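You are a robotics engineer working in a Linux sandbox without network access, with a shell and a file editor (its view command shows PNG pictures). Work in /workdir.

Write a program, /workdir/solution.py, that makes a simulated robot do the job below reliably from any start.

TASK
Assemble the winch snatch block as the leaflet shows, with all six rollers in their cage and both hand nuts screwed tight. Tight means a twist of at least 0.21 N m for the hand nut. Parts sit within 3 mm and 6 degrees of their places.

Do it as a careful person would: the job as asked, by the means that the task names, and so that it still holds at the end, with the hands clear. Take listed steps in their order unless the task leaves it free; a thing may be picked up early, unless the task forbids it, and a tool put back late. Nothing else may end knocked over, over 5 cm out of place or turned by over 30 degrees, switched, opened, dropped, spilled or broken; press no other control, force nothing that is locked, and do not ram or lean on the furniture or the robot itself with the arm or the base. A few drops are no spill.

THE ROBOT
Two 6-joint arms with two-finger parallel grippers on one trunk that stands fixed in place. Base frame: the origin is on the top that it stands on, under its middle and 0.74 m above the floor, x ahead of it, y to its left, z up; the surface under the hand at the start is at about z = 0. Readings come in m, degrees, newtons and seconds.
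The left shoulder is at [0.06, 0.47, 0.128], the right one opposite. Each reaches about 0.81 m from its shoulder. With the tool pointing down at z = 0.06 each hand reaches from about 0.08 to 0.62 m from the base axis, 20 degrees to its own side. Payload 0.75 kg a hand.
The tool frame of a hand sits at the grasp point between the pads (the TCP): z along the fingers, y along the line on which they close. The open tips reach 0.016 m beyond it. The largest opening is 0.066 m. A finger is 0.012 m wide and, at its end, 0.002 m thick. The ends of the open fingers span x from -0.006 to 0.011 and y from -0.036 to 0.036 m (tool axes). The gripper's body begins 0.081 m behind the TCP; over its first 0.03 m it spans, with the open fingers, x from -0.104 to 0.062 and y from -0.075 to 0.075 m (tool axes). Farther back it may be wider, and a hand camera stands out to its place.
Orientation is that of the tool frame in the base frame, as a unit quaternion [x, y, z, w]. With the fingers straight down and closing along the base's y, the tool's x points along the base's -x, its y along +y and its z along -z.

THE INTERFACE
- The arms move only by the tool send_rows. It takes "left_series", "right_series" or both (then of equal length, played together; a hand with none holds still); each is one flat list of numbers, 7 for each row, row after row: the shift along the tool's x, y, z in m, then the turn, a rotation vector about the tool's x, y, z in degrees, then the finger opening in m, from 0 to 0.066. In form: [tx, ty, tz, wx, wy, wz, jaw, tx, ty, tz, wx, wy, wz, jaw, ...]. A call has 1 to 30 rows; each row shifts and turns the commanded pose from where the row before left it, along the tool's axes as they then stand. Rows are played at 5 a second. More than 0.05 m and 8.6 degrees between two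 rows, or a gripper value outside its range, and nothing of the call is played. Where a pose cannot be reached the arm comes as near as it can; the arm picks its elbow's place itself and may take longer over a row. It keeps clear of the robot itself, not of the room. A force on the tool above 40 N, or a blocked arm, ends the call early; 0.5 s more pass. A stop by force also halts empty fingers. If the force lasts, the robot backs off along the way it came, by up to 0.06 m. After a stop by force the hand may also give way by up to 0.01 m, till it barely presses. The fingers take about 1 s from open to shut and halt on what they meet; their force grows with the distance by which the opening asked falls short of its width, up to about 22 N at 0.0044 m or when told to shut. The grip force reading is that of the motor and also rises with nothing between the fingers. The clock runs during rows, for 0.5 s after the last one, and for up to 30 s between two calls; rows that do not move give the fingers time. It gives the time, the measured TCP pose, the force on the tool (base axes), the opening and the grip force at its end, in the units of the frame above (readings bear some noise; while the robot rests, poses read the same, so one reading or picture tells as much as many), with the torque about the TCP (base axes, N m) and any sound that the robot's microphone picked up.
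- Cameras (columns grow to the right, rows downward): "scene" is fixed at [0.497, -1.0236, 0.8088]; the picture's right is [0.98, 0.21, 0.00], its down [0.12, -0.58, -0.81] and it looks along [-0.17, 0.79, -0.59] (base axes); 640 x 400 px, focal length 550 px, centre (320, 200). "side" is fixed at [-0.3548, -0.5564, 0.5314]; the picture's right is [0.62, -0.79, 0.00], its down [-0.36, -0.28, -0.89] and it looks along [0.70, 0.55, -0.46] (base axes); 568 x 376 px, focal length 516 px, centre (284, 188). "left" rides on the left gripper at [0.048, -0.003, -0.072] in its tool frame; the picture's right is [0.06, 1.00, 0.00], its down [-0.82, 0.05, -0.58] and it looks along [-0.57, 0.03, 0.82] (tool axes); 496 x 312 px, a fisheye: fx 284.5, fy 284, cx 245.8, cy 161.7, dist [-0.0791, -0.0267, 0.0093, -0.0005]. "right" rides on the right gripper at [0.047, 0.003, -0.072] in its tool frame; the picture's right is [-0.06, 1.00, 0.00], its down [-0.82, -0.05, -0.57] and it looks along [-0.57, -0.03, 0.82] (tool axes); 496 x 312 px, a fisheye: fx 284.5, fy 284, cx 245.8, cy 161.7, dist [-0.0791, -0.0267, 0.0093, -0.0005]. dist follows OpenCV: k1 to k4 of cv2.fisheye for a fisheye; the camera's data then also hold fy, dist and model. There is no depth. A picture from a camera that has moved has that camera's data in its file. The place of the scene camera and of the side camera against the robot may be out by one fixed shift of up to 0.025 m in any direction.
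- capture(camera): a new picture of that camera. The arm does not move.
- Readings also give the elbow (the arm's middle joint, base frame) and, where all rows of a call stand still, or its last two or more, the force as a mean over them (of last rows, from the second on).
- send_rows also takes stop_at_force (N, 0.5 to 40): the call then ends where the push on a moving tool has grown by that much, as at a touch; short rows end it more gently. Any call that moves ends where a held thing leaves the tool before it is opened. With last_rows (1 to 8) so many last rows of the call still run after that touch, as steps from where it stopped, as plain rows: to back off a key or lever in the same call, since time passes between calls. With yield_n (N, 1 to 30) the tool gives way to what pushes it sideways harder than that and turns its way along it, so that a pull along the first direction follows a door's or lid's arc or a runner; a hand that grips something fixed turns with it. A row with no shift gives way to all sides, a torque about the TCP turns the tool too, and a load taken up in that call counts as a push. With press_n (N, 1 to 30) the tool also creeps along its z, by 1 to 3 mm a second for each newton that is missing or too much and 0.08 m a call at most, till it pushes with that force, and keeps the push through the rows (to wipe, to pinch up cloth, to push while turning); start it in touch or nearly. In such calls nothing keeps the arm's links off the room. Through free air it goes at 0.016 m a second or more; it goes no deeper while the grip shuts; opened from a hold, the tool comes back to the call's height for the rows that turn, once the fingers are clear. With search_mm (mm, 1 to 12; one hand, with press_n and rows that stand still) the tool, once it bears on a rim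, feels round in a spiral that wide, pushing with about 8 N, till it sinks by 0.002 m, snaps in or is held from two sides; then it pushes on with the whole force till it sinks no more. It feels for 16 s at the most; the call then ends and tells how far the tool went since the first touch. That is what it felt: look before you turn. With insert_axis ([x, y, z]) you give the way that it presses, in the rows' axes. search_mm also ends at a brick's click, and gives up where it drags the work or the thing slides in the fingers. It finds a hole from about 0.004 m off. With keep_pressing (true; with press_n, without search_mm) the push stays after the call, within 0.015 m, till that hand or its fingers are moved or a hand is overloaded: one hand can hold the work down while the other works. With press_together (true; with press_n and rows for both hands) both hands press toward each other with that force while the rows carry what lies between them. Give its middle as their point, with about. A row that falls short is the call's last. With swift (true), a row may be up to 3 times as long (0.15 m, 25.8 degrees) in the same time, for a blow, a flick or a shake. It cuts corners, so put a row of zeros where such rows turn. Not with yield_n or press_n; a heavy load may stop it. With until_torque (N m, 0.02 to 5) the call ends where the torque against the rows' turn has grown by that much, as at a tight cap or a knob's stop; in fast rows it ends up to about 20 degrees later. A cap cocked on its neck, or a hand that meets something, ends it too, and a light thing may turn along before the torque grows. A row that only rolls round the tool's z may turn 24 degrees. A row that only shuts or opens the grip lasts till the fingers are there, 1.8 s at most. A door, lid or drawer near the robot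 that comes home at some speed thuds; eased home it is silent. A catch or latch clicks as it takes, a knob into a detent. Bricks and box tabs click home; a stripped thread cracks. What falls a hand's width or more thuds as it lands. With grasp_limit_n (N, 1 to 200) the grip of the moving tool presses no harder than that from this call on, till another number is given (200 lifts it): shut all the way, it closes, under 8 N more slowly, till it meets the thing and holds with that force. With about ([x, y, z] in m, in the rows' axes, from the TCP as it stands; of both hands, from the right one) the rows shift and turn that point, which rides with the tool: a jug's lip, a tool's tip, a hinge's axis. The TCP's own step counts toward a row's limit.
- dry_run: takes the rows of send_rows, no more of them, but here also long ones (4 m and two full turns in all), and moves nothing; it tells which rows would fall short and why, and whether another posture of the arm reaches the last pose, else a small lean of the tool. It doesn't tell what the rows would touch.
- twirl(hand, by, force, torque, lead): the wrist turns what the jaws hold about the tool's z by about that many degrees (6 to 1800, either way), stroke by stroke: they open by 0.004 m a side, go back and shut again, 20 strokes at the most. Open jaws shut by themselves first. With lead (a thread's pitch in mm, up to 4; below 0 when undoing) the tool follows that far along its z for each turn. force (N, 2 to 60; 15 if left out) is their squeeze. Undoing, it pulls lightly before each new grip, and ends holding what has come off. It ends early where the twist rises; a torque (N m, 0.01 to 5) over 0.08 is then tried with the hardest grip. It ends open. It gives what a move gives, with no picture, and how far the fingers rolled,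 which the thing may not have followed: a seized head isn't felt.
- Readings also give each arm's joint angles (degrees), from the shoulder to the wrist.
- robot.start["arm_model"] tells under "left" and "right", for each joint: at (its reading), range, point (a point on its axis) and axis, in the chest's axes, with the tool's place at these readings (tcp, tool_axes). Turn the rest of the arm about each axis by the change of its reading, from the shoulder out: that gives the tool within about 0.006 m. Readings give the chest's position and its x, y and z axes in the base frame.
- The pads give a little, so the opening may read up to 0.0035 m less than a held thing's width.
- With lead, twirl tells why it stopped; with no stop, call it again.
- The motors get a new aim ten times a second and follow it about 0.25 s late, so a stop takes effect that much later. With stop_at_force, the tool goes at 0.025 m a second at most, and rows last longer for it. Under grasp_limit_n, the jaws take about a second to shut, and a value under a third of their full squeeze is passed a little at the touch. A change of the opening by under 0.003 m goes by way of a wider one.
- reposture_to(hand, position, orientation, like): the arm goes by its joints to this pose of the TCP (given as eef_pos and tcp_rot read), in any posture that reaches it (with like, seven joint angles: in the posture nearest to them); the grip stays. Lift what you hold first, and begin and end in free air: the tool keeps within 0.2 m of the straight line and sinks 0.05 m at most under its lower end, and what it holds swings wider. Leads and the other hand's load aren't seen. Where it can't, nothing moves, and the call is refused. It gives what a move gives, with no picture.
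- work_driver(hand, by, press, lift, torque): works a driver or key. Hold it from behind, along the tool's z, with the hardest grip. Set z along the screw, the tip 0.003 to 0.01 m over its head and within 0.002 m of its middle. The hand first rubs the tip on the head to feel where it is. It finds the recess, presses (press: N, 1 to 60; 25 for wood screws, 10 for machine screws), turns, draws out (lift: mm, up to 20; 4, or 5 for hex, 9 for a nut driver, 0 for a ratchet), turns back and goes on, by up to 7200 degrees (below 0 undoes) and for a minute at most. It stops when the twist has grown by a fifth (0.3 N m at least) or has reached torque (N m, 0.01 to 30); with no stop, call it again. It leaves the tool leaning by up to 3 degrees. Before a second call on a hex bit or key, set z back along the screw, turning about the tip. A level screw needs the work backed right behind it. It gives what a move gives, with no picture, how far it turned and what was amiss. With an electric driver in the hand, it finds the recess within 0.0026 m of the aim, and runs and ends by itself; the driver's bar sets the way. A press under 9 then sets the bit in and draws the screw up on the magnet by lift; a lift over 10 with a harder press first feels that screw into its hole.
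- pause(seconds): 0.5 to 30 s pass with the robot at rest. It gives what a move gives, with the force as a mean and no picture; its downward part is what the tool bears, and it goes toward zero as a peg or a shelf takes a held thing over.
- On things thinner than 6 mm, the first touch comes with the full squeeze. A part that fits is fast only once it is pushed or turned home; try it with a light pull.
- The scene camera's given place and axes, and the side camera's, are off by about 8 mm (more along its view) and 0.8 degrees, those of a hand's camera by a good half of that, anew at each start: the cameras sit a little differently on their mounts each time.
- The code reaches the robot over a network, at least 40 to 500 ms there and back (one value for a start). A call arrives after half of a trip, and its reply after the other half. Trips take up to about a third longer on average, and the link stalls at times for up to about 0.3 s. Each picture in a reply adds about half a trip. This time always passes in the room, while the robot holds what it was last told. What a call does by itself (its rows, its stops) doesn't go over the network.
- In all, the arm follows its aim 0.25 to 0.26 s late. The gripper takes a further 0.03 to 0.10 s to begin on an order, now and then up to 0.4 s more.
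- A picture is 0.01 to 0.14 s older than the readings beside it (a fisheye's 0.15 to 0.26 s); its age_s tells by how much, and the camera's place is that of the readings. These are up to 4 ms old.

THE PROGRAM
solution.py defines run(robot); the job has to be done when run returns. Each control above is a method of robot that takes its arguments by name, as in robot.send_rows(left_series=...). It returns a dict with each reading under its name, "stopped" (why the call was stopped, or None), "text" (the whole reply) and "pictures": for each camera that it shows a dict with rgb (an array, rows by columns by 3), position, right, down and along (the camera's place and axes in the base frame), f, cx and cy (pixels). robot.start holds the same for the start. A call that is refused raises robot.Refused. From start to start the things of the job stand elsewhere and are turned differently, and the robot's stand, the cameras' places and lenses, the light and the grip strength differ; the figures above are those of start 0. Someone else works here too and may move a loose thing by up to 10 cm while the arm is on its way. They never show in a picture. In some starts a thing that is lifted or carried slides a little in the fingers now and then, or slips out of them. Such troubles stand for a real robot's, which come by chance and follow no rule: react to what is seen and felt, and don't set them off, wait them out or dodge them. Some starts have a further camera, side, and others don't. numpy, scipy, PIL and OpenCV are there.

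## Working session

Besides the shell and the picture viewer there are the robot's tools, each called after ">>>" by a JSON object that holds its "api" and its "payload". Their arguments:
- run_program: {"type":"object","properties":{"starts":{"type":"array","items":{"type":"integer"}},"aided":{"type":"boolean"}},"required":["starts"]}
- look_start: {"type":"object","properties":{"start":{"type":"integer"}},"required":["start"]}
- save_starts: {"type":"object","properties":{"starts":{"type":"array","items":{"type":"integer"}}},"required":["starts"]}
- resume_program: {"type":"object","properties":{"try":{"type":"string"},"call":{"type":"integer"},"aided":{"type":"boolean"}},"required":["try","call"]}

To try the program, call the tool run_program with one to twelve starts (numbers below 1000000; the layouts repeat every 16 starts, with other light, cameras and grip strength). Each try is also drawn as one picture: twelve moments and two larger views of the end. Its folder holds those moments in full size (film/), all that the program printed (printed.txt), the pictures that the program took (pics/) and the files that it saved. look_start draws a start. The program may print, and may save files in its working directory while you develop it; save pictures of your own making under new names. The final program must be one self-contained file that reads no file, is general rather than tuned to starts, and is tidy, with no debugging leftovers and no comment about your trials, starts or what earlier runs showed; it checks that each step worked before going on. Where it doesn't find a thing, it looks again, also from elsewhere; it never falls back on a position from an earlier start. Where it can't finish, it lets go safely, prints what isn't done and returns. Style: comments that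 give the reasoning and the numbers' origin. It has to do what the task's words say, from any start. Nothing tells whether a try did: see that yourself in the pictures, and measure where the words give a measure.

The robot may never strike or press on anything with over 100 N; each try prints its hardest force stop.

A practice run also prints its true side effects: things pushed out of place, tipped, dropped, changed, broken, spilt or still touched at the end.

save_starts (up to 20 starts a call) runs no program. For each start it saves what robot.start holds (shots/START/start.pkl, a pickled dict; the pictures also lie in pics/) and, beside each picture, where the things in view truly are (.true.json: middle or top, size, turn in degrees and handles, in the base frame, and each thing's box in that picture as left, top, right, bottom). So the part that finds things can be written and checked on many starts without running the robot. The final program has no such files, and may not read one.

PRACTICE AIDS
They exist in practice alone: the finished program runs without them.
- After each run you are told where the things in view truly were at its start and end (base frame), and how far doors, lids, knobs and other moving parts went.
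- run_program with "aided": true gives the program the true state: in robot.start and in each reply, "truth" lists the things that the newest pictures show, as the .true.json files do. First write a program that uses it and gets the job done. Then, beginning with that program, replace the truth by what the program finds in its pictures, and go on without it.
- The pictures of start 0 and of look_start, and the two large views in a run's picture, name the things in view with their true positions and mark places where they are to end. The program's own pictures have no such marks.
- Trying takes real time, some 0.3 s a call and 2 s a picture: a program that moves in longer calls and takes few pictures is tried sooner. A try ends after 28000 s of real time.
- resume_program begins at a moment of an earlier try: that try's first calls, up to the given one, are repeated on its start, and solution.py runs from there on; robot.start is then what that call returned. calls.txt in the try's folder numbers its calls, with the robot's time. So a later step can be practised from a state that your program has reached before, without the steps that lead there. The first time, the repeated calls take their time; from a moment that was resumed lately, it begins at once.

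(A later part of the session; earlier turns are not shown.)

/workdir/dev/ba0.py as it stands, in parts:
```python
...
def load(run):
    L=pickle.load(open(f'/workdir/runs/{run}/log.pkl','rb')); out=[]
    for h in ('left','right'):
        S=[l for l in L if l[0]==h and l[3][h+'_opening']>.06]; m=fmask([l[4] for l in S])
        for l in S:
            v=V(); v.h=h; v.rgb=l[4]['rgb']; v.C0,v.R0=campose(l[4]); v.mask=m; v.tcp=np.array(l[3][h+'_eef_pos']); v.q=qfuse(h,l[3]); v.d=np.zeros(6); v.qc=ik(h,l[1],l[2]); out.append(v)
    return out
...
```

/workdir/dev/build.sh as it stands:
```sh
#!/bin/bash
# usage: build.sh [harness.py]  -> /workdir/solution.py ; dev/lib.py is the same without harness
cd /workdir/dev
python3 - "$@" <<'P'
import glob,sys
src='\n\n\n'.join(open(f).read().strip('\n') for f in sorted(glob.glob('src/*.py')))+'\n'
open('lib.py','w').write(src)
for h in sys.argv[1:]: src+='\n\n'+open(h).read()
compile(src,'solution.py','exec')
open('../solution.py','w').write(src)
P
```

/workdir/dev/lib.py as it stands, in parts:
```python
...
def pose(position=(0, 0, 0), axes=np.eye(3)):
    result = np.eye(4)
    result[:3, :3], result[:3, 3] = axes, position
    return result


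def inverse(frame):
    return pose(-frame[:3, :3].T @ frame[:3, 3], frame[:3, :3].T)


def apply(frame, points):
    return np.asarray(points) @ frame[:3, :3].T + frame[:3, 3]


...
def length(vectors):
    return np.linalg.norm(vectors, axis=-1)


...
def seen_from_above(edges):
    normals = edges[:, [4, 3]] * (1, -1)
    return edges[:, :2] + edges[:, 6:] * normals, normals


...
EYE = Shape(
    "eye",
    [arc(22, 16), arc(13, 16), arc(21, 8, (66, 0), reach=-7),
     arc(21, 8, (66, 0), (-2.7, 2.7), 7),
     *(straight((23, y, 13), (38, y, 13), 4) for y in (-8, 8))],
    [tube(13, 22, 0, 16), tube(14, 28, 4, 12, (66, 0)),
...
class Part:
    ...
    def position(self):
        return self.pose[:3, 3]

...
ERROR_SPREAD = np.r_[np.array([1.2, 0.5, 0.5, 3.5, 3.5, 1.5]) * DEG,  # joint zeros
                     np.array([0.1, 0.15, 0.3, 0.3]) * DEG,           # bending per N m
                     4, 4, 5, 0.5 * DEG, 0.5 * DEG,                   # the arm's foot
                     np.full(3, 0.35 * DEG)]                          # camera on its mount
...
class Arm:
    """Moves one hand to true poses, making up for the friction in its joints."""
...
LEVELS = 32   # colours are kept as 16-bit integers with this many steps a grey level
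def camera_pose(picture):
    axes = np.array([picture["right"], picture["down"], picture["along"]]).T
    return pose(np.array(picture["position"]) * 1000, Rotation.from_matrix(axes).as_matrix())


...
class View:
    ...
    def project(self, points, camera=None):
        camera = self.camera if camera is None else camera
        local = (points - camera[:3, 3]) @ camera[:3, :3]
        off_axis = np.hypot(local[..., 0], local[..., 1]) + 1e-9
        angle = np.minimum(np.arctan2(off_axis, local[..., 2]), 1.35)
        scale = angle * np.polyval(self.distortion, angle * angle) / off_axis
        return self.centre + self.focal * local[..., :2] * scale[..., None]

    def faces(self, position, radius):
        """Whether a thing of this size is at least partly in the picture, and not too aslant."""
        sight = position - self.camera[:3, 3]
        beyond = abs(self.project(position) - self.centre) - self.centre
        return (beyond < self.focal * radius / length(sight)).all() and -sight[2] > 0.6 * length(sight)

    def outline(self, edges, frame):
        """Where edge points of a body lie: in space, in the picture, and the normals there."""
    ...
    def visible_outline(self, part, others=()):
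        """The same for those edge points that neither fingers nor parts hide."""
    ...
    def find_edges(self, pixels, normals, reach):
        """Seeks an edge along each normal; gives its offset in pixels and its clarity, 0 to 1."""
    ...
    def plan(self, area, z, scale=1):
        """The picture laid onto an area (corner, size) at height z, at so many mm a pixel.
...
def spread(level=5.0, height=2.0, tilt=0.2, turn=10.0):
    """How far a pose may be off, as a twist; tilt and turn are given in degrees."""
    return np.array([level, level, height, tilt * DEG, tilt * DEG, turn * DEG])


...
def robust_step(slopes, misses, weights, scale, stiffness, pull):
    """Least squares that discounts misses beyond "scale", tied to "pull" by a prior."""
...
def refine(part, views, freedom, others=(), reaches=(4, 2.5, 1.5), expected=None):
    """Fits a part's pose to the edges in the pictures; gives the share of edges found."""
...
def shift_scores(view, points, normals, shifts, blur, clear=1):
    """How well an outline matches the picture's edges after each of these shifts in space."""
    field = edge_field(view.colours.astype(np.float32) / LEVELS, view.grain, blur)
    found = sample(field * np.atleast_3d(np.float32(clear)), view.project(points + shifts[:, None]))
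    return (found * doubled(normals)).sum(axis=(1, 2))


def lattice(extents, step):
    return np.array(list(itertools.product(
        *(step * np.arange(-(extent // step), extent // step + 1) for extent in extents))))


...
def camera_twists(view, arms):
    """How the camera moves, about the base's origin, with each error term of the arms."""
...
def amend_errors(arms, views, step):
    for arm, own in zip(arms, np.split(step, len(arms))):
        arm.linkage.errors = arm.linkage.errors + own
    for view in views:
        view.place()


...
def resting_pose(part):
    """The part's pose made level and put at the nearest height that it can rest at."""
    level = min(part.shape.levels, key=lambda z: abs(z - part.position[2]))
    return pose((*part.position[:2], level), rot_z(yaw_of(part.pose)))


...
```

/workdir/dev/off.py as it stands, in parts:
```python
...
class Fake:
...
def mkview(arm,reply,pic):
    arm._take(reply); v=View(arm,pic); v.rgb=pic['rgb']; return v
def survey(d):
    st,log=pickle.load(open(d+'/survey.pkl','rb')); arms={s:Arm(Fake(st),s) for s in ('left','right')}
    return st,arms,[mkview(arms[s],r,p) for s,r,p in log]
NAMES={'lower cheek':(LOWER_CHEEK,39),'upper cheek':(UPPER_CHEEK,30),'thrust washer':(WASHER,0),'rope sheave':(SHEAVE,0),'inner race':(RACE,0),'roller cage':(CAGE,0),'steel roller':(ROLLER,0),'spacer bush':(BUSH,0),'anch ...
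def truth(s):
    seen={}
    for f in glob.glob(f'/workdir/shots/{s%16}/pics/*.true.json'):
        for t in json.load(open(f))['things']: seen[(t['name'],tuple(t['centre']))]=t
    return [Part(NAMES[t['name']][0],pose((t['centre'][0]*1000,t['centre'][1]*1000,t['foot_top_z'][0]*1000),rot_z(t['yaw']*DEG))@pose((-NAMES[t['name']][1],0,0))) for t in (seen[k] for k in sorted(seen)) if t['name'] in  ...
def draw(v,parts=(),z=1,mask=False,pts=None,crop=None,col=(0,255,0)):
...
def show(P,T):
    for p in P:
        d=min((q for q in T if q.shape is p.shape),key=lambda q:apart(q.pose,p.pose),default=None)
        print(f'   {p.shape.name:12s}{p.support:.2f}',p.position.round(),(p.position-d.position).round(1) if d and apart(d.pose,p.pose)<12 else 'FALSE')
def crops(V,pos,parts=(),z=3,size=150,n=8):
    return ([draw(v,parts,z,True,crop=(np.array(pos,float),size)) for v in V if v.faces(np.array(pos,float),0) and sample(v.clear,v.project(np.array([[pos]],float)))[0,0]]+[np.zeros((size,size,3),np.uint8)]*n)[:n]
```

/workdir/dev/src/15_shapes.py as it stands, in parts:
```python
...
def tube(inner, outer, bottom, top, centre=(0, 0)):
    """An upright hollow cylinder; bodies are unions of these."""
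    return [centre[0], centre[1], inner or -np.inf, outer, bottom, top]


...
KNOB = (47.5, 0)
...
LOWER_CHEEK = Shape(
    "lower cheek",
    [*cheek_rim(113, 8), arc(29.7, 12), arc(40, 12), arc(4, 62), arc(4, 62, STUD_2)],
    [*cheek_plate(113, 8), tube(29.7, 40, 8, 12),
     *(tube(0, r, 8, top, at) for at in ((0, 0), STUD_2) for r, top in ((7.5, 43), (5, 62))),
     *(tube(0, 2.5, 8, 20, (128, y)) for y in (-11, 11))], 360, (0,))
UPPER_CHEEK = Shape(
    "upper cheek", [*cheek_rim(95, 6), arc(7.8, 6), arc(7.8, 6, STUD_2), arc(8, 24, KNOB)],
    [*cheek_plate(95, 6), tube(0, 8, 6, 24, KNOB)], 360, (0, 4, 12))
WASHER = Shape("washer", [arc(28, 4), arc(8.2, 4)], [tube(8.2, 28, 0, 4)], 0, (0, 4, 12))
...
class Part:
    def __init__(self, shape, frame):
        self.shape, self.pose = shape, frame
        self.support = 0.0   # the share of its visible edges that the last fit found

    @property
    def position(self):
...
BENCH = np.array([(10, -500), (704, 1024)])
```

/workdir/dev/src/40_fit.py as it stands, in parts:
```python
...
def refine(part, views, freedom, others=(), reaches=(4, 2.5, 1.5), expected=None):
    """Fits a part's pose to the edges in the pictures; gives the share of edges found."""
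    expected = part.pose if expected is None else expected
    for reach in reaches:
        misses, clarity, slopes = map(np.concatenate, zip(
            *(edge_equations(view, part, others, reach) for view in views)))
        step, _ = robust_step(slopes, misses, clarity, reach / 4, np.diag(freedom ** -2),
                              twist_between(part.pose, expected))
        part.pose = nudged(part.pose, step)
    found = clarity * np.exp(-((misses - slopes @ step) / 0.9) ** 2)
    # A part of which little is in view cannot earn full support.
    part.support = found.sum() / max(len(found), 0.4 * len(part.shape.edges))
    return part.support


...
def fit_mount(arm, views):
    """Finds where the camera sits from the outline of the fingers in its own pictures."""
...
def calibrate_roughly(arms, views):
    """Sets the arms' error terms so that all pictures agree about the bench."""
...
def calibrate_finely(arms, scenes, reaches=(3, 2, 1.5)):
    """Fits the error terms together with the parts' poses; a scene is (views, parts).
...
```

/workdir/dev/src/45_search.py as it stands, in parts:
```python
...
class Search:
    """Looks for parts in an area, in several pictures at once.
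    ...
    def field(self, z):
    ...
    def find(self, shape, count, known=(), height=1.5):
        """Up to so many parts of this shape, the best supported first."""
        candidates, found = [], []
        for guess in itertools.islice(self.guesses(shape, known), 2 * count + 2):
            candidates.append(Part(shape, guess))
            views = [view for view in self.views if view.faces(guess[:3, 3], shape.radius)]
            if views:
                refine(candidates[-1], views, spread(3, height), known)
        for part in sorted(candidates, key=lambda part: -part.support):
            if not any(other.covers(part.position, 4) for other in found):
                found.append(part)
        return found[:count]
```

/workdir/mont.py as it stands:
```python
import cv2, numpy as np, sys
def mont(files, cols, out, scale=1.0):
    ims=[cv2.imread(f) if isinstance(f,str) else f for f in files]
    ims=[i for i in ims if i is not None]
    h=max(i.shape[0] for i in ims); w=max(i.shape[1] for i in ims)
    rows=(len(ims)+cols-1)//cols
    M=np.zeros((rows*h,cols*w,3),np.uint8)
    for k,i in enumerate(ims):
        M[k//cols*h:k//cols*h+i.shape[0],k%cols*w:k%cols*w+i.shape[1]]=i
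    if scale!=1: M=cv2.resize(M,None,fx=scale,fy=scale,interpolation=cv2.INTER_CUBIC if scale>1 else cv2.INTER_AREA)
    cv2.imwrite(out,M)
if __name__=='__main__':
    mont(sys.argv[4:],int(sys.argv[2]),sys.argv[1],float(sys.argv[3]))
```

View /workdir/v/a.png

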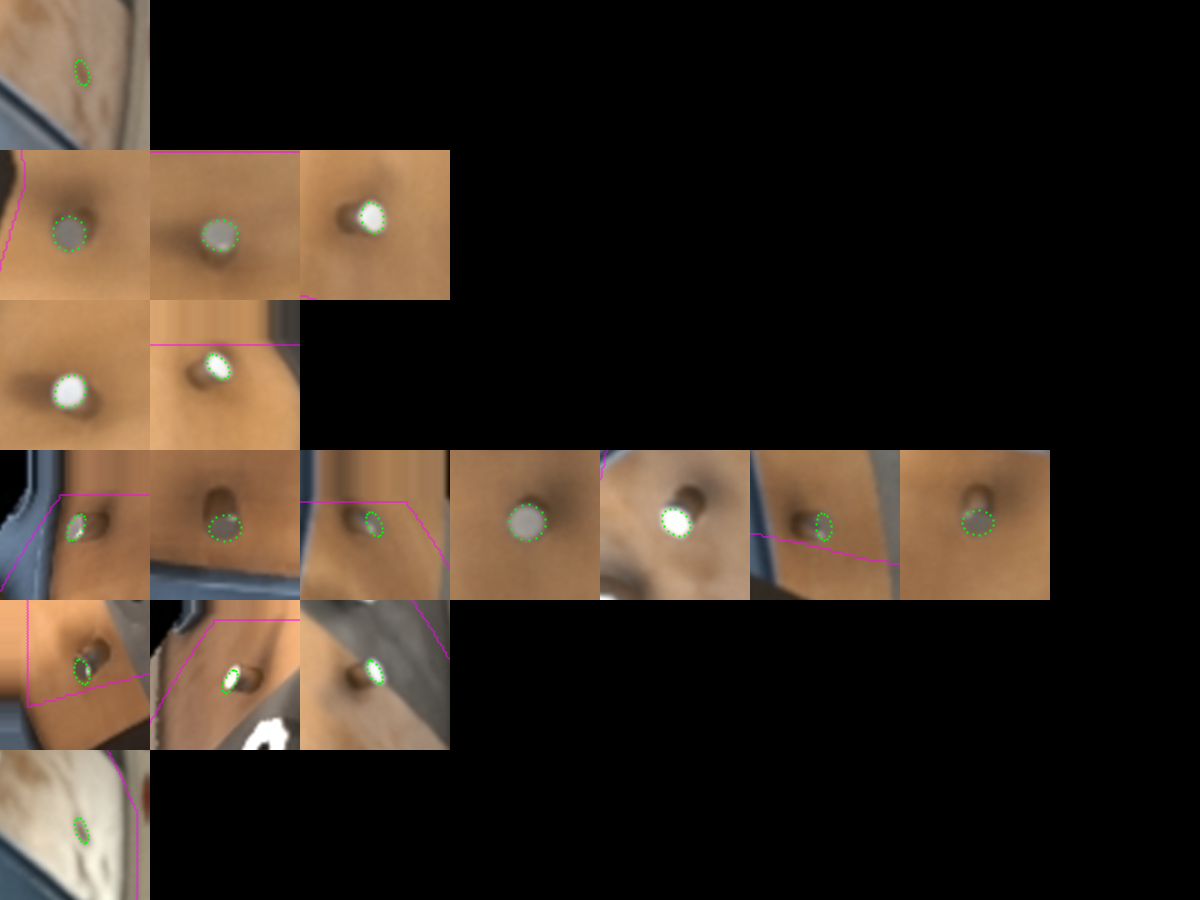

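```bash
cd /workdir; python3 - <<'E'
p='/workdir/dev/src/15_shapes.py'; s=open(p).read()
s=s.replace("tube(0, 8, 6, 24, KNOB)], 360, (0, 4, 12))","tube(0, 8, 6, 24, KNOB)], 360, (0, 12))")
s=s.replace("        self.support = 0.0   # the share of its visible edges that the last fit found\n","        self.support = 0.0    # the share of its visible edges that the last fit found\n        self.evidence = 0.0   # the same, marked down where few pictures showed it\n")
open(p,'w').write(s)
p='/workdir/dev/src/40_fit.py'; s=open(p).read()
s=s.replace("    return part.support\n","    part.evidence = found.sum() / (len(found) + len(part.shape.edges))\n    return part.support\n")
open(p,'w').write(s)
p='/workdir/dev/src/45_search.py'; s=open(p).read()
s=s.replace("-part.support","-part.evidence")
open(p,'w').write(s)
E
dev/build.sh; cat >> dev/off.py <<'E'
def boot(d):
    st,arms,V=survey(d); A=list(arms.values())
    for a in A: fit_mount(a,[v for v in V if v.arm is a])
    calibrate_roughly(A,V); S=Search(V); P=[]
    for sh,n in ((LOWER_CHEEK,1),(UPPER_CHEEK,1),(WASHER,2)): P+=S.find(sh,n,P,6)
    calibrate_finely(A,[(V,P)]); return A,V,P
def mosaic(V,z,area=BENCH):
    area=np.array(area); T=np.zeros((*area[1,::-1],3)); W=np.zeros((*area[1,::-1],1))+1e-9
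    for v in V:
        c=v.colours; v.colours=v.rgb[...,::-1].astype(np.int16)*LEVELS; w,im,ok=v.plan(area,z); v.colours=c
        T[w]+=im*ok[...,None]; W[w]+=ok[...,None]
    return (T/W).astype(np.uint8)
E
cat > /tmp/a.py <<'E'
from off import *
ims=[]
for s in (1,10):
    A,V,P=boot(f'runs/006_start{s}'); S=Search(V)
    for nm,(x0,x1,y0,y1) in (('R',(245,515,-325,-85)),('L',(235,510,245,460))):
      for z in (8,12,16):
        F=S.field(z)[...,0]; out=[]
        for c,ax in ((x0,0),(x1,0),(y0,1),(y1,1)):
            r=np.arange(c-25,c+25)
            pr=F[(y0+y1)//2-25+500:(y0+y1)//2+25+500,r-10].mean(0) if ax==0 else -F[r+500,350:400].mean(1)
            k=[i for i in range(1,49) if pr[i]>max(pr[i-1],pr[i+1],.4)]; out.append(' '.join(f'{r[i]}:{pr[i]*10:.0f}' for i in k))
        print(s,nm,z,' | '.join(out))
    ims.append(mosaic(V,10))
mont(ims,2,'v/a.png')
E
./py /tmp/a.py
```

```text
1 R 8 231:8 236:9 240:8 244:8 | 511:8 516:9 | -331:8 -322:9 -317:8 | -94:6 -86:8 -81:9
1 R 12 237:9 | 508:8 514:9 | -329:8 -320:9 | -90:7 -84:8 -80:9
1 R 16 238:9 241:8 244:5 250:4 | 509:8 512:9 | -320:9 | -91:6 -89:6 -86:7 -82:8
1 L 8 220:7 226:8 231:6 234:8 | 501:8 505:9 508:8 | 239:9 244:7 | 473:7 478:8
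1 L 12 221:7 227:8 232:5 235:7 | 500:8 504:9 507:8 | 240:9 246:6 | 471:7 475:7 478:7
1 L 16 222:7 228:8 235:7 | 500:8 503:9 | 239:7 242:6 245:6 247:5 | 468:5 471:7 475:7 477:7
10 R 8 228:8 234:9 242:8 | 510:7 515:8 517:8 | -325:9 | -88:8 -84:9
10 R 12 235:9 241:6 243:6 | 508:7 513:9 517:8 | -324:9 | -92:6 -84:9
10 R 16 231:8 236:9 242:6 | 504:4 509:8 511:8 515:7 | -323:9 | -93:6 -90:6 -88:6 -85:6
10 L 8 220:8 228:8 235:8 | 501:8 505:8 509:8 | 239:8 243:6 | 473:8 477:7 479:8
10 L 12 222:8 229:8 235:7 | 500:7 504:8 508:8 | 232:5 240:8 | 471:8 476:8 479:7
10 L 16 222:8 229:8 235:6 237:5 | 499:7 503:8 507:8 | 234:4 240:7 | 468:7 472:8 476:7 478:8
```

View /workdir/v/a.png

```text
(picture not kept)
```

```bash
cd /workdir
cat >> dev/off.py <<'E'
def dims(obs,label='',reach=2.5):
    """obs: list of (view, part, others). Fits per edge group an outward offset and a height offset."""
    sh=obs[0][1].shape; E=sh.edges; gap=length(np.diff(E[:,:3],axis=0)); 
    cut=np.r_[0,1+np.flatnonzero((gap>7.5)|(np.diff(E[:,2])!=0)|(np.diff(E[:,6])!=0)|((E[1:,3:6]*E[:-1,3:6]).sum(1)<.75)),len(E)]
    out=[]
    for a,b in zip(cut,cut[1:]):
        rows=[]
        for v,p,o in obs:
            sh.edges=E[a:b]; P,px,n=v.visible_outline(p,o); P0=v.outline(E[a:b],p.pose)[0]; sh.edges=E
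            if not len(P): continue
            k=[length(P0-x).argmin() for x in P]; N=np.c_[seen_from_above(E[a:b])[1],np.zeros(b-a)][k]@p.pose[:3,:3].T
            rows.append((np.c_[((v.project(P+.01*N)-px)*n).sum(1),((v.project(P+.01*p.pose[:3,2])-px)*n).sum(1)]*100,*v.find_edges(px,n,reach)))
        if not rows: continue
        J,m,c=map(np.concatenate,zip(*rows)); st,_=robust_step(J,m,c,.5,np.eye(2),np.zeros(2))
        out.append(f'[{E[a,0]:.0f},{E[a,1]:.0f},{E[a,2]:.0f}] dr{st[0]:+.2f} dz{st[1]:+.2f} s{(c*np.exp(-((m-J@st)/.9)**2)).mean():.2f}')
    print(sh.name,label,len(obs),'; '.join(out[:9]))
E
cat > /tmp/a.py <<'E'
from off import *
OBS={}; ims=[]
for s in (2,10,14):
    st=pickle.load(open(f'shots/{s}/start.pkl','rb')); arms={h:Arm(Fake(st),h) for h in ('left','right')}; A=list(arms.values())
    L=pickle.load(open(f'runs/004_start{s}/log.pkl','rb')); V=[mkview(arms[l[0]],l[3],l[4]) for l in L]
    for a in A: fit_mount(a,[v for v in V if v.arm is a][::3])
    T=truth(s)
    for v,l in zip(V,L):
        if l[5]['name']=='fingers': continue
        t=min((t for t in T if t.shape is NAMES[l[5]['name']][0]),key=lambda t:length(t.position[:2]-np.array(l[5]['centre'][:2])*1000)); v.t=t
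    W=[v for v in V if hasattr(v,'t')]
    for rnd in range(2):
        for a in A:
            U=[v for v in W if v.arm is a]; rows=[];ms=[]
            for v in U:
                o=v.visible_outline(v.t); sh=lattice((12,12,0),1) if rnd==0 else lattice((4,4,0),.5)
                if len(o[0])<20: continue
                d=sh[shift_scores(v,o[0],o[2],sh,1.5,v.clear).argmax()]; tw=camera_twists(v,[a]); mv=tw[:3]+np.cross(tw[3:].T,v.t.position).T; si=v.t.position-v.camera[:3,3]
                rows+=list(mv[:2]-np.outer(si[:2]/si[2],mv[2])); ms+=list(-d[:2])
            amend_errors([a],U,robust_step(np.array(rows),np.array(ms),1,1.5,np.diag(ERROR_SPREAD**-2),-a.linkage.errors)[0])
    P=[t for t in T if t.shape is not EYE]; calibrate_finely(A,[(W,P)],(6,5,4,3,2,2))
    for t in T:
        U=[v for v in W if v.faces(t.position,0) and length(v.camera[:3,3]-t.position)<230]
        if U and refine(t,U,spread(3,.1,1.5 if t.shape is EYE else .1),reaches=(6,4,3,2),expected=resting_pose(t))>.25: OBS.setdefault(t.shape.name,[]).extend((v,t,T) for v in U)
for k,o in OBS.items(): dims(o,reach=3)
for k,n in (('eye',0),('eye',9),('bush',0),('bush',7),('hand nut',1),('cage',3),('lower cheek',12),('lower cheek',14)):
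    v,t,T=sorted(OBS[k],key=lambda o:length(o[0].camera[:3,3]-o[1].position))[n]; ims.append(draw(v,[t],3,crop=(apply(t.pose,(30*(k=='eye')+110*(n==12),0,20)),390)))
mont(ims,4,'v/a.png')
ims=[]
for s in range(16):
    p=pickle.load(open(f'shots/{s}/start.pkl','rb'))['pictures']['scene']; C=camera_pose(p); im=np.ascontiguousarray(p['rgb'][...,::-1])
    l=apply(inverse(C),[(528,-130,0),(528,295,0),(690,295,250),(690,-130,250)]); uv=l[:,:2]/l[:,2:]*p['f']+(p['cx'],p['cy']); cv2.polylines(im,[np.int32(uv)],True,(0,255,0)); ims.append(cv2.getRectSubPix(im,(260,260),tuple(map(float,uv.mean(0)))))
mont(ims,8,'v/b.png',.6)
E
./py /tmp/a.py
```

```text
eye  38 [22,2,16] dr+0.05 dz-0.05 s0.65; [13,2,16] dr-0.06 dz+0.01 s0.70; [87,2,8] dr-0.28 dz+0.35 s0.74; [48,-11,8] dr-0.12 dz+0.18 s0.70; [25,-8,13] dr+0.74 dz+1.29 s0.61; [25,8,13] dr-0.54 dz+1.78 s0.49
inner race  29 [16,2,22] dr+0.01 dz-0.16 s0.54; [8,1,22] dr+0.01 dz-0.00 s0.60
lower cheek  22 [16,59,8] dr-0.17 dz+0.20 s0.85; [123,-24,8] dr-0.40 dz+0.26 s0.65; [21,57,8] dr+0.01 dz+0.01 s0.91; [21,-57,8] dr-0.14 dz+0.28 s0.93; [30,2,12] dr+0.15 dz+0.05 s0.83; [40,2,12] dr-0.16 dz-0.01 s0.82; [4,1,62] dr-0.01 dz+0.93 s0.47; [99,1,62] dr+0.14 dz+0.62 s0.60
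cage  16 [28,2,2] dr-0.06 dz+0.08 s0.57; [16,2,2] dr-0.11 dz-0.05 s0.69; [15,6,20] dr+0.42 dz+0.11 s0.61; [26,10,20] dr-0.18 dz+0.04 s0.71; [17,6,20] dr-0.09 dz+0.27 s0.67; [14,12,20] dr+0.11 dz+0.25 s0.68; [2,16,20] dr+0.31 dz+0.21 s0.64; [4,28,20] dr-0.18 dz+0.22 s0.73; [4,18,20] dr-0.14 dz+0.17 s0.70
sheave  18 [54,3,21] dr-0.17 dz+0.43 s0.61; [29,2,21] dr-0.07 dz-0.63 s0.55
bush  26 [12,2,30] dr-0.05 dz-0.09 s0.64; [12,2,0] dr-0.14 dz+0.76 s0.78
roller  110 [5,1,19] dr-0.18 dz+0.21 s0.55
washer  73 [28,2,4] dr-0.08 dz-0.08 s0.74; [8,1,4] dr+0.11 dz+0.29 s0.69
upper cheek  18 [20,58,6] dr+0.07 dz-0.37 s0.93; [107,-23,6] dr+0.17 dz-0.73 s0.93; [25,56,6] dr-0.18 dz-0.34 s0.91; [25,-56,6] dr+0.14 dz-0.32 s0.94; [8,1,6] dr+0.27 dz-0.46 s0.77; [103,1,6] dr+0.23 dz-0.82 s0.70; [55,1,24] dr+0.41 dz-0.37 s0.51
hand nut  12 [15,2,18] dr-0.14 dz-0.21 s0.51; [4,1,18] dr+0.27 dz+0.54 s0.74
```

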